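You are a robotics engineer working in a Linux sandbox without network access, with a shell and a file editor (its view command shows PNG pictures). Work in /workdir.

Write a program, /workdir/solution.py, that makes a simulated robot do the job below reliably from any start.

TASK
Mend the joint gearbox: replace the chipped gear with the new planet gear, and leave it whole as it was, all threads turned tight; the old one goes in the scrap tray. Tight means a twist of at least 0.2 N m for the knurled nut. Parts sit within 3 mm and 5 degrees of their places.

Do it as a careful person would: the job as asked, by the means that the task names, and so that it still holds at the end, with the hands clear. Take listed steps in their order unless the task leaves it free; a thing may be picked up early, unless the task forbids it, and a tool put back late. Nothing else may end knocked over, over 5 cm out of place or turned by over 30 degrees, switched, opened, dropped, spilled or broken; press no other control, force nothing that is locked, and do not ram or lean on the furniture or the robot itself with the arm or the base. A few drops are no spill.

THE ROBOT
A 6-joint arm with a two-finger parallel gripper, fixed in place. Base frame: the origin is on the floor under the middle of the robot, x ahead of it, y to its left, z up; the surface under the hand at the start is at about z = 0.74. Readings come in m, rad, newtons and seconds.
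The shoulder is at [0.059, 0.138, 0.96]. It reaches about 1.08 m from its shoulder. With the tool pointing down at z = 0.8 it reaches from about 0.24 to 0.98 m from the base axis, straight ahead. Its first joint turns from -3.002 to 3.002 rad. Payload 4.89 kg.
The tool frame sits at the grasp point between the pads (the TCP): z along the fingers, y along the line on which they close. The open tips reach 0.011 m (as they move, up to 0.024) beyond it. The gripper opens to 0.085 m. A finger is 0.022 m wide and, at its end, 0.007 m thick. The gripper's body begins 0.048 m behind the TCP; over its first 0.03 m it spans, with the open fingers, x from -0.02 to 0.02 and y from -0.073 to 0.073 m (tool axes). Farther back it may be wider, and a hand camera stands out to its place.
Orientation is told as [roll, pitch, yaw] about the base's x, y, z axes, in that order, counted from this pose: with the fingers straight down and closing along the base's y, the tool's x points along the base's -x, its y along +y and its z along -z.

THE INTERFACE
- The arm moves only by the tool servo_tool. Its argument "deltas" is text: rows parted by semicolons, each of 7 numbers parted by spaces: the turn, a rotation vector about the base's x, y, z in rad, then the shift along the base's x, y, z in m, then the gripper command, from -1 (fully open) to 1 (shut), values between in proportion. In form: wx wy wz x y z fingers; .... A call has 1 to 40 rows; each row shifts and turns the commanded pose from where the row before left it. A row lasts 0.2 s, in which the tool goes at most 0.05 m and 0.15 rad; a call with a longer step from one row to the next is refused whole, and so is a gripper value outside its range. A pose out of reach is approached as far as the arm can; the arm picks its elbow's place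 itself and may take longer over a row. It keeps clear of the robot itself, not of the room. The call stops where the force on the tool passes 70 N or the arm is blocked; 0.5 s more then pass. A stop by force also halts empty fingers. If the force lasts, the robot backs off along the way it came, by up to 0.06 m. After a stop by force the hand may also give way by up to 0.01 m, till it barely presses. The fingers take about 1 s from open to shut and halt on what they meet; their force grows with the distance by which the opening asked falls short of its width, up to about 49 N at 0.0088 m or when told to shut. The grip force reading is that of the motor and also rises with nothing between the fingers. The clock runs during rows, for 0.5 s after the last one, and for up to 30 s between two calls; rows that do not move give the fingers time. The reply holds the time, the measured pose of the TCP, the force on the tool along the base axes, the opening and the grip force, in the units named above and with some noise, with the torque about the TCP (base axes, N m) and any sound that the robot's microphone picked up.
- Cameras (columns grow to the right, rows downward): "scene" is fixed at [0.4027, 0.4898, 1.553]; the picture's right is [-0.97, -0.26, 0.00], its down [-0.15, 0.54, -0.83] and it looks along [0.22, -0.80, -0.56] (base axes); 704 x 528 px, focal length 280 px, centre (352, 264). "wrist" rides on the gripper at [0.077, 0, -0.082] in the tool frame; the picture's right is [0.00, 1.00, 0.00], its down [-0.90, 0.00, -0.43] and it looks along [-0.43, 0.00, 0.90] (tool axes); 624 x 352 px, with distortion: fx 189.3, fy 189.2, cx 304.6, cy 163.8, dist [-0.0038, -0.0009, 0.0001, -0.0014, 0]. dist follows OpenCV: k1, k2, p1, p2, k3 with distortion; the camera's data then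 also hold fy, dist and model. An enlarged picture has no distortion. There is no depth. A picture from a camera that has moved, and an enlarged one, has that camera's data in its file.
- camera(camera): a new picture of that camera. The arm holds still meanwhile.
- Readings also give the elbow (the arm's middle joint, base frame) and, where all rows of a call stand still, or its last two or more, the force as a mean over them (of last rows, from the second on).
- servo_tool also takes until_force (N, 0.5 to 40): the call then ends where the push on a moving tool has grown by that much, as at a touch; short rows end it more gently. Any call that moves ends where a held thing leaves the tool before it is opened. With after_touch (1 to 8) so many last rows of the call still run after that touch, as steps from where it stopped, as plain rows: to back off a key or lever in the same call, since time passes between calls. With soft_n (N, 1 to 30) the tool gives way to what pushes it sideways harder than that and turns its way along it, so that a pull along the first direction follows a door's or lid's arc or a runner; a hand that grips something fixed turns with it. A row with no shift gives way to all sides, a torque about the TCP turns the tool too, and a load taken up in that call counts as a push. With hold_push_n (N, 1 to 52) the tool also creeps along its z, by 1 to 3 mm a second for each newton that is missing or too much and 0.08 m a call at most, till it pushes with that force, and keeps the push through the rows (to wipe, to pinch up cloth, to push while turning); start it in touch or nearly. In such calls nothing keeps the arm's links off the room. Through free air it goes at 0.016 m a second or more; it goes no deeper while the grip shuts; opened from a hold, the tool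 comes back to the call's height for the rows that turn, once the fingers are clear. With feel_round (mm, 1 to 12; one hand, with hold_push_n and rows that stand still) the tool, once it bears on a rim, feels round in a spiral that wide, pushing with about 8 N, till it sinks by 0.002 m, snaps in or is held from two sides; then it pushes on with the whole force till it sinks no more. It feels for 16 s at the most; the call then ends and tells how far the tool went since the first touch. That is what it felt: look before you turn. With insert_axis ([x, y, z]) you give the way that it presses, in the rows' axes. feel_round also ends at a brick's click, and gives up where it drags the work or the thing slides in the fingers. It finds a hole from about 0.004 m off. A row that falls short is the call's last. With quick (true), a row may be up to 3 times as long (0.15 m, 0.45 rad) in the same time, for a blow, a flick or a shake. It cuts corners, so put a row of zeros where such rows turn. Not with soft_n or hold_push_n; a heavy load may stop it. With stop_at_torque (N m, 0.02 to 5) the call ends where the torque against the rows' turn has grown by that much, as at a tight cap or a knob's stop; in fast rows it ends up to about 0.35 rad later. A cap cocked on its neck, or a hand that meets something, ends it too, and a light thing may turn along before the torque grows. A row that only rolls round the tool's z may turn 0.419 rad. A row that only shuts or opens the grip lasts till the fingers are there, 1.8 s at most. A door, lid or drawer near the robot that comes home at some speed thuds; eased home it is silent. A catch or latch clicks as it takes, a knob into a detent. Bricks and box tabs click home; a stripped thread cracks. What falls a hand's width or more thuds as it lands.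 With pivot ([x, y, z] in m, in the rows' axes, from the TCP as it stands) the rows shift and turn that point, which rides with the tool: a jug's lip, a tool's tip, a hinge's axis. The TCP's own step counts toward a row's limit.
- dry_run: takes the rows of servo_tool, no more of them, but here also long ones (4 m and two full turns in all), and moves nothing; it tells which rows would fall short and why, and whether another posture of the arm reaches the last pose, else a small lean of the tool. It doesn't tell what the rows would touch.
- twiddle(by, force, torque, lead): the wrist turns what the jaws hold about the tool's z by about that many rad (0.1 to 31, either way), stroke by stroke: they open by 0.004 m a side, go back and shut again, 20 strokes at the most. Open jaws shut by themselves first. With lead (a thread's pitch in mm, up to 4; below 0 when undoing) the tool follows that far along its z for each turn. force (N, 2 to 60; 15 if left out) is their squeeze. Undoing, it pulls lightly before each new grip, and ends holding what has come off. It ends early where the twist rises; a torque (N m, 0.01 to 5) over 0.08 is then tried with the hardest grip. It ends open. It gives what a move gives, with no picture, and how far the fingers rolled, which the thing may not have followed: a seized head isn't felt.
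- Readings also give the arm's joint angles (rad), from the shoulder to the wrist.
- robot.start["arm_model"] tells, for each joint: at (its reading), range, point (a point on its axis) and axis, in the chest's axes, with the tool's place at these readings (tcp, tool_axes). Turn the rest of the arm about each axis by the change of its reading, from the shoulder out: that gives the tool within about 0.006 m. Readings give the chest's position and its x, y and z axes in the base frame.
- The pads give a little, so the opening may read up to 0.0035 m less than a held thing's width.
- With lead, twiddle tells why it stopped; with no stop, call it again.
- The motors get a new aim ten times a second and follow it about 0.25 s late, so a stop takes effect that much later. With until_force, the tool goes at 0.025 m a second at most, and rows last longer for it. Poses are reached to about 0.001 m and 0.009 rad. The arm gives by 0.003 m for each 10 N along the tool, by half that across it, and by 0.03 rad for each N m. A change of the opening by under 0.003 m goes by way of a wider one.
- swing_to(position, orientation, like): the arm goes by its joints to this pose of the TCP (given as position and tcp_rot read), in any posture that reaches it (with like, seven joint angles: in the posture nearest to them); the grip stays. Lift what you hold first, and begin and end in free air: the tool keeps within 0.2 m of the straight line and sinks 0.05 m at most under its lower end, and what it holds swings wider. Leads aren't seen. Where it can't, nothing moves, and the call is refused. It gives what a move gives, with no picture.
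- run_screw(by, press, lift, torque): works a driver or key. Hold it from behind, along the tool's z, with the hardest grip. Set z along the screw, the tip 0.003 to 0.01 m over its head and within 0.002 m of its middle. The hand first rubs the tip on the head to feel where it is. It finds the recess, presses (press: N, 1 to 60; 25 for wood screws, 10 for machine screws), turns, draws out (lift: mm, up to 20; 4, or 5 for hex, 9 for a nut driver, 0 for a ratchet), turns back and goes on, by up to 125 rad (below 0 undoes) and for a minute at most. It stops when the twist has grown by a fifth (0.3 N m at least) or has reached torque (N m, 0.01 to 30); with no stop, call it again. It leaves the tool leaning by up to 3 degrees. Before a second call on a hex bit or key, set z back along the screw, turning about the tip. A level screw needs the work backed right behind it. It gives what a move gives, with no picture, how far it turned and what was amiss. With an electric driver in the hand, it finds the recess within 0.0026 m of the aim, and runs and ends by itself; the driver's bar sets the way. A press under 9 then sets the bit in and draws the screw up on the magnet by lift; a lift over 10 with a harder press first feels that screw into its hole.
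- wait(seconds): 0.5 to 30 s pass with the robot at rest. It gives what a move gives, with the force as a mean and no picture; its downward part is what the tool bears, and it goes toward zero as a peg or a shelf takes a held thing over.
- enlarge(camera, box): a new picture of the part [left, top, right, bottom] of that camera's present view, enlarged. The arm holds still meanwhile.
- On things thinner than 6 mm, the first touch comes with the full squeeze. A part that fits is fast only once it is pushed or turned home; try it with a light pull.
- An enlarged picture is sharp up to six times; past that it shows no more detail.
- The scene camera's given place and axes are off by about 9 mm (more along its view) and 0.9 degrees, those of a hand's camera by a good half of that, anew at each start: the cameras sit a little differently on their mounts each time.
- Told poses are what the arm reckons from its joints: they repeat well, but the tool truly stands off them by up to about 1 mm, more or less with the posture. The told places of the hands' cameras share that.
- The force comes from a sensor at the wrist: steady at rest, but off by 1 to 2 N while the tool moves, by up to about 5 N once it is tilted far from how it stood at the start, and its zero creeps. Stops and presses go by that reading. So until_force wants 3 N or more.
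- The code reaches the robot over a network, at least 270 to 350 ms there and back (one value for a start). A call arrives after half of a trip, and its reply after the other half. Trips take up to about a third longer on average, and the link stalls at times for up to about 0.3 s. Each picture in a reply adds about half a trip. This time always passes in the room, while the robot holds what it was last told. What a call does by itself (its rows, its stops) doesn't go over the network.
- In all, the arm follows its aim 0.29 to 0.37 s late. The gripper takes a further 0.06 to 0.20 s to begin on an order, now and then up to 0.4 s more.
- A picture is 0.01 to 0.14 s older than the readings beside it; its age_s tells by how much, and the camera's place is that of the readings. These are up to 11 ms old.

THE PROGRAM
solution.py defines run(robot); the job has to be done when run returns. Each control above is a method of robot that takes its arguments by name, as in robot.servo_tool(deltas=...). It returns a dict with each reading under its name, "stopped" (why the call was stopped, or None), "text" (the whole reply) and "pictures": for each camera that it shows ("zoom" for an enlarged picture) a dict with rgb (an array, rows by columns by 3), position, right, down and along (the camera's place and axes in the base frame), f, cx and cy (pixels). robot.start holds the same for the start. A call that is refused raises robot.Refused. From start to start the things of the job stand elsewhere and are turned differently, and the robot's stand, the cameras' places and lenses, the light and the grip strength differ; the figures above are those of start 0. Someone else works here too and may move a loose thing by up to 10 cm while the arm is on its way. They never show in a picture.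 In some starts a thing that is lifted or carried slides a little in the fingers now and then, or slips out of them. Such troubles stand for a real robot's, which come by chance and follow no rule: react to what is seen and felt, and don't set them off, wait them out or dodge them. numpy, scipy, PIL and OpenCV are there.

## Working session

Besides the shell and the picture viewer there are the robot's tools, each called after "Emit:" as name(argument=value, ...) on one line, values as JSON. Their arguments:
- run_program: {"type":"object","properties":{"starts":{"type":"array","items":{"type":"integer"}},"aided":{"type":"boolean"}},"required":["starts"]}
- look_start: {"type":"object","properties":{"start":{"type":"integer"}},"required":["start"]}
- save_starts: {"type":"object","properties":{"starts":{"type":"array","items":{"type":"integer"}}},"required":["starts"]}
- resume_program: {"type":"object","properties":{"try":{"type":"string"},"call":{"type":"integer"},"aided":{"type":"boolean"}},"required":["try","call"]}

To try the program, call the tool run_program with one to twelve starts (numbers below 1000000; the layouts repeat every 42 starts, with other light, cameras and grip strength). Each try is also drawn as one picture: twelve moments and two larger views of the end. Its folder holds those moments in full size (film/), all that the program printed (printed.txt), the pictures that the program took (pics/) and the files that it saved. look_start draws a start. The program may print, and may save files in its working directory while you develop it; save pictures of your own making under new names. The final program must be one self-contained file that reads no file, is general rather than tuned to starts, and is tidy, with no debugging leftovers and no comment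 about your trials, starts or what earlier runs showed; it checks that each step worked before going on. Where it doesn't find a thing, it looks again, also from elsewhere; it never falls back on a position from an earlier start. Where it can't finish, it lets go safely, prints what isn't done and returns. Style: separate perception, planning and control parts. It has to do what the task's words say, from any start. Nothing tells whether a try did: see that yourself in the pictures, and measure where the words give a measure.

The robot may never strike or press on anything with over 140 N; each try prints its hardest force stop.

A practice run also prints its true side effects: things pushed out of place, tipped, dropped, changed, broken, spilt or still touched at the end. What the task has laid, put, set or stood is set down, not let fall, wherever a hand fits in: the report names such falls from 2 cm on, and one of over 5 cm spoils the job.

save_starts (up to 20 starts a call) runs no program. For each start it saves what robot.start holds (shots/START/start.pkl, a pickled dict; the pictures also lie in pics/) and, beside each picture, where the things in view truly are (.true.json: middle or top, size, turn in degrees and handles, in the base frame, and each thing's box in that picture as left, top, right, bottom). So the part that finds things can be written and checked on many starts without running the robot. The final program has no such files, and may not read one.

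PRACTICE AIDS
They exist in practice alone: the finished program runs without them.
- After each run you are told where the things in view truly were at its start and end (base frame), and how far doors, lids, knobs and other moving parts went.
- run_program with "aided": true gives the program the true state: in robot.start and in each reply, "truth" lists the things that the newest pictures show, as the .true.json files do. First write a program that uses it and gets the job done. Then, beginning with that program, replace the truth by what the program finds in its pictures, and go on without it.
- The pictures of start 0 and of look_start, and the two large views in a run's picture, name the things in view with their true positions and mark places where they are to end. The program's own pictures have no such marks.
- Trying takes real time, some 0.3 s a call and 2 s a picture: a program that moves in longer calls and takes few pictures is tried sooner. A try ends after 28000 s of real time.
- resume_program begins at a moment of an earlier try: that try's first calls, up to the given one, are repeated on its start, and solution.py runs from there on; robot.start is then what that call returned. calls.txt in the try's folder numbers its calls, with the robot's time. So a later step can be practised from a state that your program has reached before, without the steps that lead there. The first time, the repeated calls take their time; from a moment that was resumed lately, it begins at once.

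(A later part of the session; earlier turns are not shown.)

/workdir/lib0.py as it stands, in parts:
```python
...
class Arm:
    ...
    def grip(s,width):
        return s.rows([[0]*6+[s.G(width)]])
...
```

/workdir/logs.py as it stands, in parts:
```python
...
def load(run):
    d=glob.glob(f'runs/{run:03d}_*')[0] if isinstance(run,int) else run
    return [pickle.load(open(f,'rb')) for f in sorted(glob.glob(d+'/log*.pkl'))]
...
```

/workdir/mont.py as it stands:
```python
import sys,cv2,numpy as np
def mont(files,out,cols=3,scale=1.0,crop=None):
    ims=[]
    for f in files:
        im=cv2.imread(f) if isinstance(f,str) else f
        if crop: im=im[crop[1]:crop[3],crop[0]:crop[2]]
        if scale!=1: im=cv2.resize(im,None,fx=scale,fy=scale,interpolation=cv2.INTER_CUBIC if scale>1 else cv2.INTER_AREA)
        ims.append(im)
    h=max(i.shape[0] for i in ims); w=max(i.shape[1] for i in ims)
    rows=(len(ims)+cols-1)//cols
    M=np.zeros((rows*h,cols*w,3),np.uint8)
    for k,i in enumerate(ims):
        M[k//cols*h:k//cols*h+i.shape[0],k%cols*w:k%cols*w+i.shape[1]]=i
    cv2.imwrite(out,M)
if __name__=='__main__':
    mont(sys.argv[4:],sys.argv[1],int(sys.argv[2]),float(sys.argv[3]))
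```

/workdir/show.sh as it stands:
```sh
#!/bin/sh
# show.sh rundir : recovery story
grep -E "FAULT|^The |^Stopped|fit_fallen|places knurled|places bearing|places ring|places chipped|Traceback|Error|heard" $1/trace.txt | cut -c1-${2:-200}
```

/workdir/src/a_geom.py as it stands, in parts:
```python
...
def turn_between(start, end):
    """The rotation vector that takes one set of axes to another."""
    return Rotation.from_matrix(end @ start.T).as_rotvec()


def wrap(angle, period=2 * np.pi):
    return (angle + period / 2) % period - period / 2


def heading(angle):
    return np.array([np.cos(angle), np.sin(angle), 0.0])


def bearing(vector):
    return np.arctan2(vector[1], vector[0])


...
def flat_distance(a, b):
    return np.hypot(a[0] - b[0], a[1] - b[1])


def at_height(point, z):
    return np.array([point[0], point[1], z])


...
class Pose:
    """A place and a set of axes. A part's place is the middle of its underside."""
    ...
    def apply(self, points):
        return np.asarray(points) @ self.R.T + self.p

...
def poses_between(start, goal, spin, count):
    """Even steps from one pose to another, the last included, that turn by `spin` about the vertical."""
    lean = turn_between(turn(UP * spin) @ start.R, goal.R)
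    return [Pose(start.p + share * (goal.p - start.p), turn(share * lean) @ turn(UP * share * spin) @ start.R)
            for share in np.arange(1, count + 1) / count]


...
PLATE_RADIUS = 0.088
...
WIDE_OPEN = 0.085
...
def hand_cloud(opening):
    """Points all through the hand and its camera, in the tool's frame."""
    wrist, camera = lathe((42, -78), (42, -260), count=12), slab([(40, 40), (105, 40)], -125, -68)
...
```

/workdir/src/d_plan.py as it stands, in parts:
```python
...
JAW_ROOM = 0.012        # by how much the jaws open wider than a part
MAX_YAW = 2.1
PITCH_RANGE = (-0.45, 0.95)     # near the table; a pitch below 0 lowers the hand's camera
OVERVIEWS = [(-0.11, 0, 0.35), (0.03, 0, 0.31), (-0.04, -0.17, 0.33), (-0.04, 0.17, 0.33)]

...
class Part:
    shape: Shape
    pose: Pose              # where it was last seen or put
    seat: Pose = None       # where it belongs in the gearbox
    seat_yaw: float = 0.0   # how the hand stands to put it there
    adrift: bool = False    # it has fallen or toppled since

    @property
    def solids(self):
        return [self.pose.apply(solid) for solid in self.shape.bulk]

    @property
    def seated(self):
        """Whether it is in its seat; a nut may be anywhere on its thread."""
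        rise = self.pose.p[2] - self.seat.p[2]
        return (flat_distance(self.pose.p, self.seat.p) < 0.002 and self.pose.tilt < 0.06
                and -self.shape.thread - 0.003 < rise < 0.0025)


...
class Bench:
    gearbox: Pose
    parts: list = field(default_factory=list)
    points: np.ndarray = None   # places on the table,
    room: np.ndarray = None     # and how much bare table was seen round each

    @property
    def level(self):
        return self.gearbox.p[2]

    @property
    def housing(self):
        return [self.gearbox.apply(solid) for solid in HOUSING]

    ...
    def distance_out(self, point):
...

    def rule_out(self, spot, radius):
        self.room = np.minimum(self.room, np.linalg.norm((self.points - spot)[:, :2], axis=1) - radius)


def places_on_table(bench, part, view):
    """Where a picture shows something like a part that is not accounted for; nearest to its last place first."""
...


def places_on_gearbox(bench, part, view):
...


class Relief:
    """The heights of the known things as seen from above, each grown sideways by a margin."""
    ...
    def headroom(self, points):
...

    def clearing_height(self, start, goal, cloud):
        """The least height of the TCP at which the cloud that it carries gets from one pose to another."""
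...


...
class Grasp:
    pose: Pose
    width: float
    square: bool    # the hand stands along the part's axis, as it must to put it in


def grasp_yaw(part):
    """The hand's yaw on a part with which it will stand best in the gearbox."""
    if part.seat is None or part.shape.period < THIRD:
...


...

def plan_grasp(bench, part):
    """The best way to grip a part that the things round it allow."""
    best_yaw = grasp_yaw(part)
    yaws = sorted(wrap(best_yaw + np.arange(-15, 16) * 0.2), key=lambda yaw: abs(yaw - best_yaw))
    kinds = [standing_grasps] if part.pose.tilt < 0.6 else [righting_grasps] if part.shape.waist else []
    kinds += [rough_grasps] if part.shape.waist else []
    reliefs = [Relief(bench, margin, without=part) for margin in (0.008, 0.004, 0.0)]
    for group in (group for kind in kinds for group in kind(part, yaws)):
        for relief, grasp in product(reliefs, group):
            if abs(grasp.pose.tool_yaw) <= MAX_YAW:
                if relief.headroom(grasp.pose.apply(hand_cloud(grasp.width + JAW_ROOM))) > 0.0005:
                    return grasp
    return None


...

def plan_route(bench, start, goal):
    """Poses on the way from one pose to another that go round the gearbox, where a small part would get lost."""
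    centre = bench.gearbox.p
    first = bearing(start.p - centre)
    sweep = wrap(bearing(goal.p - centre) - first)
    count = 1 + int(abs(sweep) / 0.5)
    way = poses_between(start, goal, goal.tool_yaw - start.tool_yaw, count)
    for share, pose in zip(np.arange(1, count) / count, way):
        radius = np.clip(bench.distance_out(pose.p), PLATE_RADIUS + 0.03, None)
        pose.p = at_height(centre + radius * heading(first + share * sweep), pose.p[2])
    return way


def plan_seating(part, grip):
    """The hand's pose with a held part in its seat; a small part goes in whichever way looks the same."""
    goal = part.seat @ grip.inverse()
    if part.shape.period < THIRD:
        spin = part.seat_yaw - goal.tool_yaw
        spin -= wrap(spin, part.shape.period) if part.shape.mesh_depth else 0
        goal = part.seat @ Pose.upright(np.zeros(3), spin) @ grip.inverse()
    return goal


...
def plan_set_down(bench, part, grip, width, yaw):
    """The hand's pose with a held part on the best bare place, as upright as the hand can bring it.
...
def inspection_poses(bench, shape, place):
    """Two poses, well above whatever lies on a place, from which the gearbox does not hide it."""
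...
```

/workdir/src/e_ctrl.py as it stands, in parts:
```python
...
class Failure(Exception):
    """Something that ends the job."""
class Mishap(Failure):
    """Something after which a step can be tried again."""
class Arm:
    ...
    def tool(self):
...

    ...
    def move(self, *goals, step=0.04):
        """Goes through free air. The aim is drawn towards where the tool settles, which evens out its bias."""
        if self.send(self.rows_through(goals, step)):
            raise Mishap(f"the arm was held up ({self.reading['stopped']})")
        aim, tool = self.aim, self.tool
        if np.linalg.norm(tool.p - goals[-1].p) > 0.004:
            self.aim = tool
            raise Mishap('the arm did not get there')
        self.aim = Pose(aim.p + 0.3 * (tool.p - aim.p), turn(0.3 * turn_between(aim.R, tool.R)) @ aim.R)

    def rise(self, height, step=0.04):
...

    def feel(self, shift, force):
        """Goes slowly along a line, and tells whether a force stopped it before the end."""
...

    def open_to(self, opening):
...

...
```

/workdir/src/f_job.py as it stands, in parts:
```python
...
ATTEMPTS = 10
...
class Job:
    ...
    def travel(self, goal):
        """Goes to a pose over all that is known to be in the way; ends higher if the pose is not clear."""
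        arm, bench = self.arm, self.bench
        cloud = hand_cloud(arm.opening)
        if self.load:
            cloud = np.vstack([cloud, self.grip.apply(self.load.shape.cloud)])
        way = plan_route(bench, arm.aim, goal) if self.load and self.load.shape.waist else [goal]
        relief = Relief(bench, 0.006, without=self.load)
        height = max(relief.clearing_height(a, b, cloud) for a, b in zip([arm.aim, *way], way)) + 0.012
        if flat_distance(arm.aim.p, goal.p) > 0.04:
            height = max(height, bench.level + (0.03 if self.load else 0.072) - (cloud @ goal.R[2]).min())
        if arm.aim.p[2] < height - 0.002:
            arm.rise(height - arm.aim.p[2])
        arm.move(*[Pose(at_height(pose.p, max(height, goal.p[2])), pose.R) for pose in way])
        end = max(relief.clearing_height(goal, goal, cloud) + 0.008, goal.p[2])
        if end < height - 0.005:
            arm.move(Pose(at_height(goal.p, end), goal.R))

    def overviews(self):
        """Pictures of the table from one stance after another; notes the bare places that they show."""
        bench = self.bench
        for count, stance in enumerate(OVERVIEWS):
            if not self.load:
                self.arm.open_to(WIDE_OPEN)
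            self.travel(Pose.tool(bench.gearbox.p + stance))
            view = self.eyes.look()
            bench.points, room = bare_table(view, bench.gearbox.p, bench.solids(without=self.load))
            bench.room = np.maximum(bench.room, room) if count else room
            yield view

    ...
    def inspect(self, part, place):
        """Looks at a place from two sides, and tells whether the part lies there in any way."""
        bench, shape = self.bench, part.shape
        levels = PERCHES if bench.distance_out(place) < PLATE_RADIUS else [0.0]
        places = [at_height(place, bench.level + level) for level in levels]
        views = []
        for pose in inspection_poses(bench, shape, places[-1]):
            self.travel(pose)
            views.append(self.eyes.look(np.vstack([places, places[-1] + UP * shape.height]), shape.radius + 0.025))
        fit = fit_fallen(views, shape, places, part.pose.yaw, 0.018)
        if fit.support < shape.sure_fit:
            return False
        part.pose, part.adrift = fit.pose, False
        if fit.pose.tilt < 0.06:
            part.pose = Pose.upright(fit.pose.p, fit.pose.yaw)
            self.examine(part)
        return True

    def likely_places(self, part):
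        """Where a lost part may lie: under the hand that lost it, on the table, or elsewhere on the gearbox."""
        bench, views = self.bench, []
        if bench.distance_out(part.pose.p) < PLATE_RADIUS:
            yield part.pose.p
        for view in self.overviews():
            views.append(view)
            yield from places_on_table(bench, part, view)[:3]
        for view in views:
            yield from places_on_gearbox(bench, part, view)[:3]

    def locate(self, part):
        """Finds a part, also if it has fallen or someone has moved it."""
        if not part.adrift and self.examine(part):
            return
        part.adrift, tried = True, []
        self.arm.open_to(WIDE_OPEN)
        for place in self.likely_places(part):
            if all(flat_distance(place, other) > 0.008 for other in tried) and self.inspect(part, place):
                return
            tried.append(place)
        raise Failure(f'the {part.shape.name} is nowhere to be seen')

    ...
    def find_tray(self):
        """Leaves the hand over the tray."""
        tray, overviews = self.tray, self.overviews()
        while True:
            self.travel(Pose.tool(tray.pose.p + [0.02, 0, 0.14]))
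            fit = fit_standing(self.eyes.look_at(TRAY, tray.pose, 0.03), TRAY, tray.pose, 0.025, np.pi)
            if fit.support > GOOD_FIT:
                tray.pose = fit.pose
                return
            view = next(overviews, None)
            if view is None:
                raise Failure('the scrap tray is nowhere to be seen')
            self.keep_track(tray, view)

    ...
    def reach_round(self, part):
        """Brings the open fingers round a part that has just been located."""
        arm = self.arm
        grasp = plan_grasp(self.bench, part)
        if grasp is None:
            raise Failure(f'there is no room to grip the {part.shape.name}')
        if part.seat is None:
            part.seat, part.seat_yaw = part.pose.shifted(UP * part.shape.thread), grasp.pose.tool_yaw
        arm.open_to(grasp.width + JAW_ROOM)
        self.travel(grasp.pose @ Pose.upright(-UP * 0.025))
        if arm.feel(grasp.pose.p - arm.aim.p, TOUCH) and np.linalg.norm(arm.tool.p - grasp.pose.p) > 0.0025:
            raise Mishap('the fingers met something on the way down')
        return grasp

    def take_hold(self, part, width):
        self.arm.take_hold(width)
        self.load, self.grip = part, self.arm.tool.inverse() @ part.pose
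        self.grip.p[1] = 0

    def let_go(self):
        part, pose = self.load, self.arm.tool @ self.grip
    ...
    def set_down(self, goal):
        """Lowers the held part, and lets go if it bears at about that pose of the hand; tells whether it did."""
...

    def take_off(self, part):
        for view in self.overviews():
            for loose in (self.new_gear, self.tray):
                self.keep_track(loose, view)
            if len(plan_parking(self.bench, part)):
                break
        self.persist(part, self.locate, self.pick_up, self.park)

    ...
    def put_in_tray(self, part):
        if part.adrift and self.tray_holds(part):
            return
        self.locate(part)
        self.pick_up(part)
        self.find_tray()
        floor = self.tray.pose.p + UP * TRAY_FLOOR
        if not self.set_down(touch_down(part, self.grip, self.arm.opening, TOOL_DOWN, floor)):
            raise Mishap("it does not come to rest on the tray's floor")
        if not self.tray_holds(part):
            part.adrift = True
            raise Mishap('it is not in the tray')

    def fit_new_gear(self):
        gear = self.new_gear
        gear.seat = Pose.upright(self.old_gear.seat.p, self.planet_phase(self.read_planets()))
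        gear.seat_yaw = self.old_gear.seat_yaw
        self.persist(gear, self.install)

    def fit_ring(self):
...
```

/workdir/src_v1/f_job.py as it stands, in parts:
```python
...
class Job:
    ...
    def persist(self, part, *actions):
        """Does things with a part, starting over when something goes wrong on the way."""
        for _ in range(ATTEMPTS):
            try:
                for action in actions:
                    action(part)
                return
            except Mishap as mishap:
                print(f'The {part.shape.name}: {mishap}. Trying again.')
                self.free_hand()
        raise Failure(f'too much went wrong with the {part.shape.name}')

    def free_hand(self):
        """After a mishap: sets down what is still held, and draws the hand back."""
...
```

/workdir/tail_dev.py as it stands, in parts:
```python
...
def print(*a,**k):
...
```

```bash
cd /workdir && for d in runs/015_start5 runs/015_start0 runs/015_start4 runs/015_start2; do echo == $d; ./show.sh $d 170 | tail -40; done
```

```text
== runs/015_start5
FAULT: dropping knurled nut at row 2 of 3
The knurled nut: it slipped out of the fingers.
   L19 places knurled nut [[564.0, 397.0, 740.0], [974.0, 208.0, 740.0]]
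   L20 fit_fallen knurled nut [564.1 396.6 739.9] y-179.8 t[ 0.2 -0.1] S0.91 d [-0.3 -0.1  0.4] TRUE [564. 396.] z0.74 y-170.0 t0 cpu3
FAULT: dropping ring gear at row 2 of 8
The ring gear: it slipped out of the fingers.
   L29 fit_fallen ring gear [638.9 278.8 799.3] y-0.1 t[ 0.5 -0.1] S0.82 d [0.5 0.6 1.7] TRUE [640. 278.] z0.798 y-90.0 t0 cpu12
FAULT: dropping chipped gear at row 5 of 8
The chipped gear: it slipped out of the fingers.
   L36 places chipped gear [[504.0, 206.0, 740.0]]
   L37 fit_fallen chipped gear [504.2 206.  750. ] y-1.9 t[26.9 -2.7] TILT28 S0.77 d [ 0.5  0.4 10.5] TRUE [508. 206.] z0.737 y115.0 t28 cpu7
The chipped gear: the fingers met something on the way down.
The chipped gear: the fingers met something on the way down.
The chipped gear: the fingers met something on the way down.
The chipped gear: the fingers met something on the way down.
The chipped gear: the fingers met something on the way down.
The chipped gear: the fingers met something on the way down.
The chipped gear: the fingers met something on the way down.
The chipped gear: the fingers met something on the way down.
The chipped gear: the fingers met something on the way down.
Stopped: too much went wrong with the chipped gear. Not done: put the chipped gear in the scrap tray; put in the new planet gear; put back the ring gear; put back the bea
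== runs/015_start0
FAULT: dropping knurled nut at row 1 of 3
#116 t312 travel<set_down<park [706.8 -70.  782.7] [ 0.   0.2 -0.3] F [ 0.  -0.4 -0.2] Tz -0.01 o38.8/0 heard: thud
#117 t313 travel<set_down<park [706.7 -70.  782.7] [ 0.   0.1 -0.3] F [ 0.2 -0.4 -0.1] Tz -0.01 o0.0/39 heard: thud, thud
#118 t315 travel<set_down<park [706.7 -70.  783.9] [ 0.   0.1 -0.3] F [ 0.1 -0.7 -0.7] Tz -0.01 o0.0/40 heard: thud
The knurled nut: it slipped out of the fingers.
   L21 places knurled nut []
   L22 places knurled nut [[773.0, 562.0, 740.0]]
   L23 fit_fallen knurled nut [769.9 560.4 769.2] y-152.5 t[-20.6 -49.1] TILT112 S0.43 d [-2.8 -1.8 28.7] TRUE [631. 186.] z0.74 y-128.0 t0 cpu3
   L25 places knurled nut []
   L26 places knurled nut []
   L27 fit_fallen knurled nut [753.6  53.4 841.7] y-152.2 t[-48.6 -16.3] TILT117 S0.42 d [15.9 32.4 43.2] TRUE [835. -90.] z0.74 y-121.0 t0 cpu6
   L29 fit_fallen knurled nut [786.1  33.2 840.9] y-159.2 t[ -2.1 -53.2] TILT112 S0.43 d [ 5.  29.1 42.4] TRUE [835. -90.] z0.74 y-121.0 t0 cpu6
   L31 fit_fallen knurled nut [793.7  21.  828.9] y-156.8 t[-4.2 52.6] TILT67 S0.47 d [-21.8   7.9  30.4] TRUE [835. -90.] z0.74 y-121.0 t0 cpu6
   L33 fit_fallen knurled nut [745.4  53.5 826.7] y-158.9 t[ 49.9 -25.3] TILT78 S0.46 d [-12.7  -3.   28.2] TRUE [835. -90.] z0.74 y-121.0 t0 cpu6
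   L35 fit_fallen knurled nut [744.6  70.7 871.4] y-161.9 t[-44.9 -33.4] TILT102 S0.45 d [-9.9 21.5 72.9] TRUE [631. 186.] z0.74 y-128.0 t0 cpu6
   L37 fit_fallen knurled nut [814.4  54.7 840.3] y-147.4 t[ 54.1 -18.9] TILT91 S0.35 d [-0.1 -1.1 41.9] TRUE [835. -90.] z0.74 y-121.0 t0 cpu6
   L39 fit_fallen knurled nut [744.8 103.1 826.1] y-149.9 t[50.8 24.9] TILT81 S0.39 d [-14.9  13.7  27.7] TRUE [631. 186.] z0.74 y-128.0 t0 cpu5
   L41 fit_fallen knurled nut [822.3  58.3 829.1] y-154.0 t[ 39.7 -25.8] TILT56 S0.48 d [ 9.5 21.1 30.6] TRUE [835. -90.] z0.74 y-121.0 t0 cpu6
   L43 fit_fallen knurled nut [752.8  62.7 826.1] y-158.5 t[-55.5 -14.2] TILT92 S0.44 d [ -8.9 -10.1  27.6] TRUE [631. 186.] z0.74 y-128.0 t0 cpu6
Stopped: the knurled nut is nowhere to be seen. Not done: take off nut 3; take off the bearing cover; take off the ring gear; put the chipped gear in the scrap tray; put 
== runs/015_start4
FAULT: dropping knurled nut at row 2 of 3
#84 t225 travel<set_down<park [605.8 422.6 889.3] [-0.2 -0.1  0.1] F [ 0.1 -0.5  0.5] Tz 0.0 o37.1/0 heard: thud
#85 t227 travel<set_down<park [605.8 422.5 889.4] [-0.2 -0.1  0.1] F [ 0.4 -0.5  0.3] Tz 0.0 o0.0/34 heard: thud, thud
The knurled nut: it slipped out of the fingers.
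   L19 places knurled nut []
   L20 places knurled nut []
   L21 places knurled nut []
   L22 places knurled nut []
   L23 fit_fallen knurled nut [652.2 298.4 840.4] y176.4 t[-47.6  28.7] TILT104 S0.44 d [ 20.9 -31.9  42.8] TRUE [650. 209.] z0.84 y-90.0 t0 cpu6
   L25 fit_fallen knurled nut [690.  321.8 844.8] y-172.4 t[ 3.  55.3] TILT105 S0.42 d [ -6.4 -26.1  47.2] TRUE [650. 209.] z0.84 y-90.0 t0 cpu6
   L27 fit_fallen knurled nut [721.9 297.6 826.2] y-178.2 t[39.1 29.4] TILT59 S0.43 d [ 18.6 -16.5  28.6] TRUE [650. 209.] z0.84 y-90.0 t0 cpu6
   L29 fit_fallen knurled nut [687.1 320.7 843.6] y175.9 t[12.5 50.4] TILT115 S0.32 d [ 14.3 -27.8  46.1] TRUE [650. 209.] z0.84 y-90.0 t0 cpu6
   L31 fit_fallen knurled nut [701.5 327.4 829.5] y-172.1 t[-48.4 -27.1] TILT105 S0.36 d [ 6.3  3.2 31.9] TRUE [650. 209.] z0.84 y-90.0 t0 cpu6
   L33 fit_fallen knurled nut [645.4 300.9 820.6] y179.6 t[45.7 25. ] TILT65 S0.39 d [-14.3  17.5  23. ] TRUE [650. 209.] z0.84 y-90.0 t0 cpu6
   L35 fit_fallen knurled nut [720.4 254.7 826.9] y-176.5 t[ 43.3 -29.3] TILT66 S0.39 d [ 3.   4.7 29.4] TRUE [650. 209.] z0.84 y-90.0 t0 cpu5
   L37 fit_fallen knurled nut [675.9 363.8 831.1] y175.4 t[-53.7 -19.9] TILT93 S0.32 d [15.4  6.5 33.5] TRUE [650. 209.] z0.84 y-90.0 t0 cpu6
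   L39 fit_fallen knurled nut [658.  298.6 823.9] y170.6 t[-42.3  31.4] TILT113 S0.43 d [ 3.6 -7.  26.3] TRUE [650. 209.] z0.84 y-90.0 t0 cpu6
   L41 fit_fallen knurled nut [648.8 264.5 838.4] y171.8 t[-54.8 -15.7] TILT96 S0.41 d [-12.2  -4.6  40.8] TRUE [650. 209.] z0.84 y-90.0 t0 cpu6
Stopped: the knurled nut is nowhere to be seen. Not done: take off nut 2; take off nut 3; take off the bearing cover; take off the ring gear; put the chipped gear in the 
== runs/015_start2
FAULT: dropping bearing cover at row 3 of 4
The bearing cover: it slipped out of the fingers.
   L23 places bearing cover [[692.0, 377.0, 739.0], [746.0, -156.0, 739.0]]
   L24 fit_fallen bearing cover [693.9 383.7 739.1] y0.1 t[ 0.1 -0.2] S0.84 d [ 1.8  7.  -0.4] TRUE [711. 385.] z0.74 y-90.0 t0 cpu6
#154 t388 travel<set_down<park [601.5 425.5 908.2] [-0.2  0.   0.1] F [-0.5 -0.1  1.1] Tz 0.01 o0.0/13 heard: thud|stopped in row 11: the held thing left the tool; the co
The bearing cover: it slipped out of the fingers.
   L28 places bearing cover [[609.0, 383.0, 739.0], [749.0, -155.0, 739.0]]
   L29 fit_fallen bearing cover [606.6 394.4 739.3] y-3.8 t[-0. -0.] S0.89 d [-2.3 11.4 -0.2] TRUE [624. 394.] z0.74 y-94.0 t0 cpu5
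FAULT: dropping ring gear at row 5 of 8
The ring gear: it slipped out of the fingers.
   L35 fit_fallen ring gear [788.7  76.6 798.8] y0.2 t[0.5 0.1] S0.81 d [0.3 0.1 1.3] TRUE [790.  77.] z0.798 y-90.0 t0 cpu11
FAULT: dropping chipped gear at row 7 of 8
The chipped gear: it slipped out of the fingers.
   L42 fit_fallen chipped gear [753.6  76.9 799. ] y16.6 t[-0.3 -0.2] S0.80 d [-1.2  0.1  1.5] TRUE [754.  76.] z0.798 y-74.0 t0 cpu16
FAULT: dropping planet gear at row 3 of 4
The planet gear: it slipped out of the fingers.
   L51 fit_fallen planet gear [915.3  38.  740.4] y-2.4 t[0.  0.1] S0.91 d [2.6 0.1 0.9] TRUE [916.  39.] z0.74 y28.0 t0 cpu7
FAULT: dropping knurled nut at row 1 of 4
The knurled nut: it slipped out of the fingers.
   L72 places knurled nut [[647.0, -27.0, 739.0]]
   L73 fit_fallen knurled nut [646.5 -27.1 739.7] y-165.9 t[0.5 0.3] S0.93 d [-0.1  0.3  0.3] TRUE [647. -27.] z0.74 y-116.0 t0 cpu3
The gearbox is mended.
```

```bash
cd /workdir && cat logs.py | head -60; python3 - <<'E'
import pickle,cv2,numpy as np
d=pickle.load(open('runs/015_start18/log061.pkl','rb'))
im=np.asarray(d['pic']['rgb']); print(im.shape)
print([ (t['name'],t.get('centre'),t.get('size')) for t in d['truth']])
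cv2.imwrite('/tmp/a.png',im[...,::-1])
E
```

```text
import glob,pickle,cv2,numpy as np
from mont import mont
def load(run):
    d=glob.glob(f'runs/{run:03d}_*')[0] if isinstance(run,int) else run
    return [pickle.load(open(f,'rb')) for f in sorted(glob.glob(d+'/log*.pkl'))]
def bgr(l): return np.ascontiguousarray(l['pic']['rgb'][:,:,::-1])
(350, 624, 3)
[('sun gear', [0.64, 0.277, 0.809], [0.041, 0.041, 0.023]), ('planet gear', [0.604, 0.277, 0.809], [0.041, 0.041, 0.023]), ('planet gear', [0.658, 0.246, 0.809], [0.041, 0.041, 0.023]), ('planet gear', [0.658, 0.309, 0.809], [0.041, 0.041, 0.023]), ('ring gear', [0.64, 0.278, 0.831], [0.13, 0.128, 0.066]), ('bearing cover', [0.658, 0.278, 0.843], [0.166, 0.144, 0.023]), ('knurled nut', [0.719, 0.278, 0.848], [0.026, 0.026, 0.016]), ('knurled nut', [0.56, 0.424, 0.748], [0.026, 0.026, 0.016]), ('knurled nut', [0.557, 0.129, 0.748], [0.026, 0.026, 0.016]), ('chipped gear', [0.636, -0.032, 0.757], [0.039, 0.041, 0.023]), ('scrap', None, [0.124, 0.104])]
```

View /tmp/a.png

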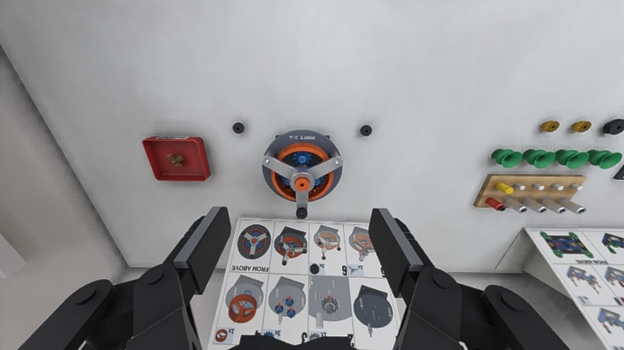

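```bash
cd /workdir && grep -n -A24 "L37 fit_fallen chipped" runs/015_start5/trace.txt | cut -c1-230; echo; grep -n -A40 "L24 fit_fallen bearing" runs/015_start2/trace.txt | cut -c1-200
```

```text
254:   L37 fit_fallen chipped gear [504.2 206.  750. ] y-1.9 t[26.9 -2.7] TILT28 S0.77 d [ 0.5  0.4 10.5] TRUE [508. 206.] z0.737 y115.0 t28 cpu7
255-#218 t516 open_to<reach_round<pick_up [504.  205.3 812.9] [ 0.2 -0.2 68.1] F [-0.8  0.2  0.9] Tz -0.02 o26.7/0 
256-#219 t519 travel<reach_round<pick_up [533.  203.2 811.9] [14.3 24.5 25.8] F [-1.7 -0.2  0.1] Tz -0.02 o26.7/0 
257-#220 t521 feel<reach_round<pick_up [527.4 204.  797. ] [14.3 24.3 25.8] F [-1.4 -1.2  0.5] Tz -0.08 o26.7/0 stopped in row 9: the force on the tool changed by as much as was asked; the commanded pose now lies on the ro
258-The chipped gear: the fingers met something on the way down.
259-#221 t522 rise<free_hand<persist [526.6 204.  826.4] [14.3 24.4 25.8] F [-1.8 -0.4 -0.5] Tz -0.04 o27.3/0 
260-#222 t524 travel<examine<locate [520.4 204.4 816.9] [14.3 24.5 25.8] F [-0.8 -0.5  0.2] Tz -0.01 o26.7/0 
261-   L39 fit_standing chipped gear [504.1 206.  749.4] y-1.7 t[26.9 -2.7] TILT28 S0.88 d [-0.1  0.1 -0.6] TRUE [508. 206.] z0.737 y115.0 t28 
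262-#224 t525 travel<reach_round<pick_up [532.8 203.3 812.7] [14.3 24.5 25.9] F [-1.8 -0.1 -0.9] Tz -0.01 o26.7/0 
263-#225 t528 feel<reach_round<pick_up [527.7 204.  796.3] [14.1 24.  25.6] F [-1.4 -0.5  0.7] Tz -0.02 o26.7/0 stopped in row 9: the force on the tool changed by as much as was asked; the commanded pose now lies on the ro
264-The chipped gear: the fingers met something on the way down.
265-#226 t529 rise<free_hand<persist [526.7 203.8 826.5] [14.2 24.6 25.7] F [-1.2 -1.3 -0.2] Tz -0.08 o27.3/0 
266-#227 t530 travel<examine<locate [521.2 204.7 816.1] [14.2 24.7 25.7] F [-1.7  0.  -0.2] Tz 0.03 o26.7/0 
267-   L40 fit_standing chipped gear [504.3 206.3 749. ] y-1.6 t[26.9 -2.6] TILT28 S0.90 d [ 0.1  0.2 -0.4] TRUE [508. 206.] z0.737 y115.0 t28 
268-#229 t533 travel<reach_round<pick_up [533.1 203.4 815.5] [18.9 21.3 37.7] F [-1.2 -0.9 -0.8] Tz -0.05 o26.7/0 
269-#230 t536 feel<reach_round<pick_up [527.3 203.8 796.7] [18.6 21.  37.4] F [ 0.  -0.3  2. ] Tz -0.01 o27.3/0 stopped in row 10: the force on the tool changed by as much as was asked; the commanded pose now lies on the r
270-The chipped gear: the fingers met something on the way down.
271-#231 t537 rise<free_hand<persist [526.3 203.9 826.3] [18.8 21.5 37.5] F [-0.6 -1.  -1.6] Tz -0.08 o26.7/0 
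272-#232 t538 travel<examine<locate [520.6 204.6 815.7] [18.9 21.5 37.6] F [-0.7  0.2  0.4] Tz 0.04 o26.7/0 
273-   L41 fit_standing chipped gear [504.2 206.4 748.7] y-1.6 t[26.9 -2.6] TILT28 S0.86 d [-0.   0.2 -0.3] TRUE [508. 206.] z0.737 y115.0 t28 
274-#234 t540 travel<reach_round<pick_up [533.2 203.6 815.1] [18.9 21.5 37.6] F [-1.4 -0.4 -0.2] Tz -0.03 o26.7/0 
275-#235 t543 feel<reach_round<pick_up [527.4 204.3 796.8] [18.5 21.  37.3] F [-1.4 -1.1  0.3] Tz -0.06 o26.7/0 stopped in row 10: the force on the tool changed by as much as was asked; the commanded pose now lies on the r
276-The chipped gear: the fingers met something on the way down.
277-#236 t544 rise<free_hand<persist [527.3 204.4 826.3] [18.7 21.5 37.9] F [-1.5 -0.1 -0.5] Tz -0.01 o26.7/0 
278-#237 t545 travel<examine<locate [521.4 204.9 816.1] [18.8 21.6 37.9] F [-1.5  0.2  0.9] Tz 0.03 o26.7/0 

173:   L24 fit_fallen bearing cover [693.9 383.7 739.1] y0.1 t[ 0.1 -0.2] S0.84 d [ 1.8  7.  -0.4] TRUE [711. 385.] z0.74 y-90.0 t0 cpu6
174-#144 t368 open_to<examine<inspect [692.2 376.6 923.9] [  0.2  -0.1 -31.7] F [-0.6 -0.2  0.7] Tz 0.01 o60.0/0 
175-#145 t370 travel<examine<inspect [694.1 383.3 806.6] [0.  0.3 0.1] F [-0.4 -0.7  1.4] Tz 0.01 o60.0/0 
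176-   L26 fit_standing bearing cover [694.3 384.2 739.2] y0.2 t[0. 0.] S0.88 d [0.3 0.6 0.2] TRUE [711. 385.] z0.74 y-90.0 t0 
177-#147 t372 travel<reach_round<pick_up [694.7 384.2 797.6] [0.  0.2 0.1] F [-0.3 -0.4  1. ] Tz 0.02 o60.0/0 
178-#148 t375 feel<reach_round<pick_up [694.4 384.3 771.7] [0.  0.2 0.1] F [-0.3  0.1  1. ] Tz 0.01 o60.0/0 
179-#149 t378 take_hold<take_hold<pick_up [694.4 384.3 771.8] [0.  0.2 0.1] F [-0.8 -0.2  1.1] Tz 0.04 o48.0/44 
180-#150 t379 pick_up<persist<take_off [694.2 384.1 783.3] [0.  0.2 0.1] F [-0.5  0.3 -1.6] Tz 0.0 o48.0/44 
181-#151 t381 rise<travel<overviews [694.3 384.4 908.2] [0.1 0.  0.1] F [-0.4 -0.2 -1.8] Tz 0.0 o48.0/43 
182-#152 t384 travel<overviews<park [ 680.    77.5 1089.6] [0.2 0.1 0.1] F [-0.5  0.2 -1.4] Tz 0.0 o48.0/43 
183-#154 t388 travel<set_down<park [601.5 425.5 908.2] [-0.2  0.   0.1] F [-0.5 -0.1  1.1] Tz 0.01 o0.0/13 heard: thud|stopped in row 11: the held thing left the tool; the commanded pose is now the me
184-#155 t390 travel<set_down<park [601.4 425.4 909.5] [-0.2  0.   0.1] F [-0.8 -0.2  0.3] Tz 0.0 o0.0/33 
185-The bearing cover: it slipped out of the fingers.
186-#156 t392 rise<free_hand<persist [601.4 425.3 939. ] [-0.2  0.   0.1] F [-0.4  0.2  0.6] Tz 0.0 o0.0/34 
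187-#157 t394 open_to<locate<persist [601.4 425.3 939.3] [-0.2  0.   0.1] F [-0.5  0.1  0.2] Tz 0.0 o85.2/0 
188-#158 t397 travel<overviews<likely_places [ 679.6   77.6 1089.3] [0.  0.1 0.1] F [-0.6  0.4  0.5] Tz 0.0 o85.2/0 
189-   L28 places bearing cover [[609.0, 383.0, 739.0], [749.0, -155.0, 739.0]]
190-#160 t401 travel<inspect<locate [609.5 382.9 923.1] [  0.   -0.2 -99.5] F [-0.2 -0.7  0.5] Tz 0.02 o85.2/0 
191-#162 t405 travel<inspect<locate [609.4 382.9 923.3] [  0.1   0.  -19.4] F [-0.1 -0.6  1.1] Tz 0.01 o85.2/0 
192-   L29 fit_fallen bearing cover [606.6 394.4 739.3] y-3.8 t[-0. -0.] S0.89 d [-2.3 11.4 -0.2] TRUE [624. 394.] z0.74 y-94.0 t0 cpu5
193-#164 t412 open_to<examine<inspect [609.4 382.9 923.2] [  0.1   0.  -19.5] F [-0.3 -0.4  0.6] Tz -0.01 o60.4/0 
194-#165 t414 travel<examine<inspect [606.8 394.1 806.8] [-0.1  0.  -4. ] F [-0.4 -0.2  0.6] Tz 0.02 o60.4/0 
195-   L31 fit_standing bearing cover [606.8 394.5 739.3] y-3.8 t[0. 0.] S0.84 d [0.1 0.1 0.1] TRUE [624. 394.] z0.74 y-94.0 t0 
196-#167 t416 travel<reach_round<pick_up [606.8 394.3 797.2] [-0.1 -0.2 -4. ] F [-0.2 -0.4  0.6] Tz 0.01 o60.4/0 
197-#168 t419 feel<reach_round<pick_up [606.6 394.2 772. ] [-0.1 -0.2 -4. ] F [-0.2 -0.2  0.8] Tz 0.02 o60.4/0 
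198-#169 t421 take_hold<take_hold<pick_up [606.5 394.2 772. ] [ 0.  -0.2 -4. ] F [-0.1 -0.4  0.6] Tz 0.01 o48.0/44 
199-#170 t423 pick_up<persist<take_off [607.1 394.9 783.7] [ 0.  -0.2 -4. ] F [-0.1 -0.2 -1.6] Tz -0.01 o48.0/44 
200-#171 t425 rise<travel<overviews [606.8 394.5 908.2] [-0.1 -0.1 -4. ] F [-0.5 -0.5 -1.6] Tz 0.01 o48.0/44 
201-#172 t428 travel<overviews<park [ 680.    76.2 1089.2] [ 0.   0.3 -0.1] F [-0.6 -0.3 -1.7] Tz 0.0 o48.0/44 
202-#174 t431 travel<set_down<park [597.8 396.6 908.1] [ 0.1  0.  -0.1] F [-0.6 -0.5 -1.2] Tz 0.0 o48.0/44 
203-#175 t433 travel<set_down<park [598.4 396.7 787.7] [ 0.1  0.  -0.1] F [-0.4 -0.5 -1.1] Tz 0.01 o48.0/44 
204-#176 t436 feel<set_down<park [598.6 396.7 772. ] [ 0.   0.  -0.1] F [-0.8  0.1  0.5] Tz 0.03 o48.0/44 stopped in row 9: the force on the tool changed by as much as was asked; the commanded pose no
205-#177 t437 open_to<let_go<set_down [598.5 396.6 772. ] [ 0.   0.  -0.1] F [-0.5 -0.5  0.4] Tz 0.01 o60.4/0 
206-#178 t439 open_to<overviews<take_off [598.5 396.6 772. ] [ 0.   0.  -0.1] F [-0.6 -0.3  0.7] Tz 0.0 o85.2/0 
207-#179 t440 rise<travel<overviews [598.2 396.3 822.4] [ 0.1  0.  -0.1] F [-0.8 -0.1 -0.3] Tz 0.0 o85.2/0 
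208-#180 t443 travel<overviews<take_off [ 678.8   76.8 1089.3] [ 0.2  0.1 -0.1] F [-0.4  0.4  0.6] Tz 0.0 o85.2/0 
209-   L33 places planet gear [[913.0, 38.0, 739.0]]
210-   L33 places scrap tray [[742.0, -164.0, 739.0]]
211-#182 t446 open_to<examine<locate [ 679.7   76.4 1089.4] [ 0.1  0.1 -0.1] F [-0.4 -0.1  0.4] Tz -0.01 o40.0/0 
212-#183 t448 travel<examine<locate [789.4  76.5 899. ] [ 0.1  0.2 -0.1] F [-0.7 -0.2  0.8] Tz 0.01 o40.0/0 
213-   L34 fit_standing ring gear [788.5  77.1 799.1] y0.2 t[0. 0.] S0.94 d [-1.3  0.1  1.7] TRUE [790.  77.] z0.798 y-90.0 t0 
```

```bash
cd /workdir && cp -r src src_v2 && python3 - <<'E'
import re
def sub(path, old, new):
    s=open(path).read()
    assert s.count(old)==1, (path, old[:60], s.count(old))
    open(path,'w').write(s.replace(old,new))
P,C,J='src/d_plan.py','src/e_ctrl.py','src/f_job.py'

# --- planning
sub(P,"""    adrift: bool = False    # it has fallen or toppled since
""","""    adrift: bool = False    # it has fallen or toppled since
    missed: list = field(default_factory=list)  # the hand's poses that have failed to get hold of it where it lies
""")
sub(P,"""    room: np.ndarray = None     # and how much bare table was seen round each
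""","""    room: np.ndarray = 0.0      # and how much bare table was seen round each
""")
sub(P,"""    def rule_out(self, spot, radius):""","""    def behind_gearbox(self, point):
        \"\"\"Whether a place is where the leaflet stands, whose pictures look like parts.\"\"\"
        return point[0] > self.gearbox.p[0] + 0.145 and abs(point[1] - self.gearbox.p[1]) < 0.22

    def rule_out(self, spot, radius):""")
sub(P,"""def plan_grasp(bench, part):
    \"\"\"The best way to grip a part that the things round it allow.\"\"\"
    best_yaw = grasp_yaw(part)
    yaws = sorted(wrap(best_yaw + np.arange(-15, 16) * 0.2), key=lambda yaw: abs(yaw - best_yaw))
    kinds = [standing_grasps] if part.pose.tilt < 0.6 else [righting_grasps] if part.shape.waist else []
    kinds += [rough_grasps] if part.shape.waist else []
    reliefs = [Relief(bench, margin, without=part) for margin in (0.008, 0.004, 0.0)]
    for group in (group for kind in kinds for group in kind(part, yaws)):
        for relief, grasp in product(reliefs, group):
            if abs(grasp.pose.tool_yaw) <= MAX_YAW:
                if relief.headroom(grasp.pose.apply(hand_cloud(grasp.width + JAW_ROOM))) > 0.0005:
                    return grasp
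    return None
""","""def grasp_kinds(part):
    if part.pose.tilt > 0.6:
        return [righting_grasps, rough_grasps] if part.shape.waist else []
    if not part.shape.waist:
        return [standing_grasps]
    return [standing_grasps, rough_grasps] if part.pose.tilt < 0.15 else [rough_grasps, standing_grasps]


def plan_grasp(bench, part):
    \"\"\"The best way to grip a part that the things round it allow, and that has not failed before.\"\"\"
    best_yaw = grasp_yaw(part)
    yaws = sorted(wrap(best_yaw + np.arange(-15, 16) * 0.2), key=lambda yaw: abs(yaw - best_yaw))
    reliefs = [Relief(bench, margin, without=part) for margin in (0.008, 0.004, 0.0)]
    for group in (group for kind in grasp_kinds(part) for group in kind(part, yaws)):
        untried = [grasp for grasp in group if abs(grasp.pose.tool_yaw) <= MAX_YAW
                   and not any(grasp.resembles(pose) for pose in part.missed)]
        for relief, grasp in product(reliefs, untried):
            if relief.headroom(grasp.pose.apply(hand_cloud(grasp.width + JAW_ROOM))) > 0.0005:
                return grasp
    return None
""")
sub(P,"""    square: bool    # the hand stands along the part's axis, as it must to put it in
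""","""    square: bool    # the hand stands along the part's axis, as it must to put it in

    def resembles(self, pose):
        return np.linalg.norm(self.pose.p - pose.p) < 0.004 and np.linalg.norm(turn_between(self.pose.R, pose.R)) < 0.45
""")
sub(P,"""def plan_route(bench, start, goal):
    \"\"\"Poses on the way from one pose to another that go round the gearbox, where a small part would get lost.\"\"\"""",
"""def way_round(bench, start, goal):
    \"\"\"Poses on the way from one pose to another that go round the gearbox, where a small part would get lost.\"\"\"""")
sub(P,"""def plan_seating(part, grip):""","""def plan_way(bench, start, goal, cloud, load):
    \"\"\"Poses from over the start to over the goal, on which the cloud that the hand carries clears all that is known.

    An empty hand goes straight and keeps its height. A load keeps low, so that it has not far to fall.
    \"\"\"
    way = [start]
    for corner in way_round(bench, start, goal) if load and load.shape.waist else [goal]:
        count = 1 + int(flat_distance(way[-1].p, corner.p) / 0.025) if load else 1
        way += poses_between(way[-1], corner, corner.tool_yaw - way[-1].tool_yaw, count)
    relief, legs = Relief(bench, 0.006, without=load), list(zip(way, way[1:]))
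    needed = np.array([relief.clearing_height(a, b, cloud) + 0.012 for a, b in legs])
    if flat_distance(start.p, goal.p) > 0.04:
        needed = np.maximum(needed, bench.level + (0.03 if load else 0.072) - (cloud @ goal.R[2]).min())
    needed = np.maximum([needed[0], *needed], [*needed, needed[-1]])
    along = np.cumsum([0] + [flat_distance(a.p, b.p) for a, b in legs])
    heights = np.max(needed - STEEPEST * np.abs(along[:, None] - along), 1)
    heights[-1] = max(heights[-1], goal.p[2])
    end = max(relief.clearing_height(goal, goal, cloud) + 0.008, goal.p[2])
    return [Pose(at_height(pose.p, z), pose.R) for pose, z in zip([*way, goal], [*heights, end])]


def plan_seating(part, grip):""")
sub(P,"""MAX_YAW = 2.1
""","""MAX_YAW = 2.1
STEEPEST = 1.2          # the slope of a way, beyond which the arm would cut its corners
""")

# --- control
sub(C,"""            self.aim = tool
            raise Mishap('the arm did not get there')""","""            self.aim = tool
            self.feel(-0.04 * heading(bearing(tool.p)), 6)     # back from the end of its reach
            raise Mishap('the arm did not get there')""")

# --- job
sub(J,"""        arm, bench = self.arm, self.bench
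        cloud = hand_cloud(arm.opening)
        if self.load:
            cloud = np.vstack([cloud, self.grip.apply(self.load.shape.cloud)])
        way = plan_route(bench, arm.aim, goal) if self.load and self.load.shape.waist else [goal]
        relief = Relief(bench, 0.006, without=self.load)
        height = max(relief.clearing_height(a, b, cloud) for a, b in zip([arm.aim, *way], way)) + 0.012
        if flat_distance(arm.aim.p, goal.p) > 0.04:
            height = max(height, bench.level + (0.03 if self.load else 0.072) - (cloud @ goal.R[2]).min())
        if arm.aim.p[2] < height - 0.002:
            arm.rise(height - arm.aim.p[2])
        arm.move(*[Pose(at_height(pose.p, max(height, goal.p[2])), pose.R) for pose in way])
        end = max(relief.clearing_height(goal, goal, cloud) + 0.008, goal.p[2])
        if end < height - 0.005:
            arm.move(Pose(at_height(goal.p, end), goal.R))
""","""        arm = self.arm
        cloud = hand_cloud(arm.opening)
        if self.load:
            cloud = np.vstack([cloud, self.grip.apply(self.load.shape.cloud)])
        first, *way, last = plan_way(self.bench, arm.aim, goal, cloud, self.load)
        if first.p[2] > arm.aim.p[2] + 0.002:
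            arm.move(first)
        arm.move(*way)
        if last.p[2] < way[-1].p[2] - 0.005:
            arm.move(last)
""")
sub(J,"""        for count, stance in enumerate(OVERVIEWS):""","""        for stance in OVERVIEWS:""")
sub(J,"""            bench.room = np.maximum(bench.room, room) if count else room
""","""            bench.room = np.maximum(bench.room, room)
""")
sub(J,"""        for pose in inspection_poses(bench, shape, places[-1]):
            self.travel(pose)
            views.append(""","""        for pose in inspection_poses(bench, shape, places[-1]):
            try:
                self.travel(pose)
            except Mishap:
                return False
            views.append(""")
sub(J,"""    def likely_places(self, part):
        \"\"\"Where a lost part may lie: under the hand that lost it, on the table, or elsewhere on the gearbox.\"\"\"
        bench, views = self.bench, []
        if bench.distance_out(part.pose.p) < PLATE_RADIUS:
            yield part.pose.p
        for view in self.overviews():
            views.append(view)
            yield from places_on_table(bench, part, view)[:3]
        for view in views:
            yield from places_on_gearbox(bench, part, view)[:3]
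""","""    def likely_places(self, part, thorough):
        \"\"\"Where a lost part may lie: under the hand that lost it, on the table, or elsewhere on the gearbox.\"\"\"
        bench = self.bench
        if bench.distance_out(part.pose.p) < PLATE_RADIUS:
            yield part.pose.p
        for view in self.overviews():
            yield from [place for place in places_on_table(bench, part, view) if not bench.behind_gearbox(place)][:3]
            if thorough:
                yield from places_on_gearbox(bench, part, view)[:3]
""")
sub(J,"""        part.adrift, tried = True, []
        self.arm.open_to(WIDE_OPEN)
        for place in self.likely_places(part):
            if all(flat_distance(place, other) > 0.008 for other in tried) and self.inspect(part, place):
                return
            tried.append(place)
""","""        part.adrift = True
        self.arm.open_to(WIDE_OPEN)
        for thorough in (False, True):
            tried = []
            for place in self.likely_places(part, thorough):
                if all(flat_distance(place, other) > 0.008 for other in tried) and self.inspect(part, place):
                    return
                tried.append(place)
""")
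sub(J,"[0.02, 0, 0.14]","[0.02, 0, 0.09]")
sub(J,"""np.linalg.norm(arm.tool.p - grasp.pose.p) > 0.0025:
""","""np.linalg.norm(arm.tool.p - grasp.pose.p) > 0.0025:
            part.missed.append(grasp.pose)
""")
sub(J,"""        self.grip.p[1] = 0
""","""        self.grip.p[1] = 0
        part.missed.clear()
""")
sub(J,"""        while True:
            goal = plan_set_down(bench, part, self.grip, self.arm.opening, self.arm.aim.tool_yaw)
            if goal and self.set_down(goal):
                part.pose.p[2] = bench.level
                return
            if next(overviews, None) is None:
                raise Failure(f'there is no room on the table for the {part.shape.name}')
            if goal:
                bench.rule_out(goal.p, part.shape.radius)
""","""        for _ in range(ATTEMPTS):
            goal = plan_set_down(bench, part, self.grip, self.arm.opening, self.arm.aim.tool_yaw)
            if goal is None:
                next(overviews, None)
            elif self.set_down(goal):
                part.pose.p[2] = bench.level
                return
            else:
                bench.rule_out(goal.p, part.shape.radius)
        raise Failure(f'there is no room on the table for the {part.shape.name}')
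""")
sub(J,"""    def take_off(self, part):
""","""    def take_off(self, part):
        self.bench.room = 0.0
""")
E
./build.sh; sed -n '/^def plan_way/,/^def plan_seating/p' src/d_plan.py
```

```text
1666 solution.py
def plan_way(bench, start, goal, cloud, load):
    """Poses from over the start to over the goal, on which the cloud that the hand carries clears all that is known.

    An empty hand goes straight and keeps its height. A load keeps low, so that it has not far to fall.
    """
    way = [start]
    for corner in way_round(bench, start, goal) if load and load.shape.waist else [goal]:
        count = 1 + int(flat_distance(way[-1].p, corner.p) / 0.025) if load else 1
        way += poses_between(way[-1], corner, corner.tool_yaw - way[-1].tool_yaw, count)
    relief, legs = Relief(bench, 0.006, without=load), list(zip(way, way[1:]))
    needed = np.array([relief.clearing_height(a, b, cloud) + 0.012 for a, b in legs])
    if flat_distance(start.p, goal.p) > 0.04:
        needed = np.maximum(needed, bench.level + (0.03 if load else 0.072) - (cloud @ goal.R[2]).min())
    needed = np.maximum([needed[0], *needed], [*needed, needed[-1]])
    along = np.cumsum([0] + [flat_distance(a.p, b.p) for a, b in legs])
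    heights = np.max(needed - STEEPEST * np.abs(along[:, None] - along), 1)
    heights[-1] = max(heights[-1], goal.p[2])
    end = max(relief.clearing_height(goal, goal, cloud) + 0.008, goal.p[2])
    return [Pose(at_height(pose.p, z), pose.R) for pose, z in zip([*way, goal], [*heights, end])]


def plan_seating(part, grip):
```

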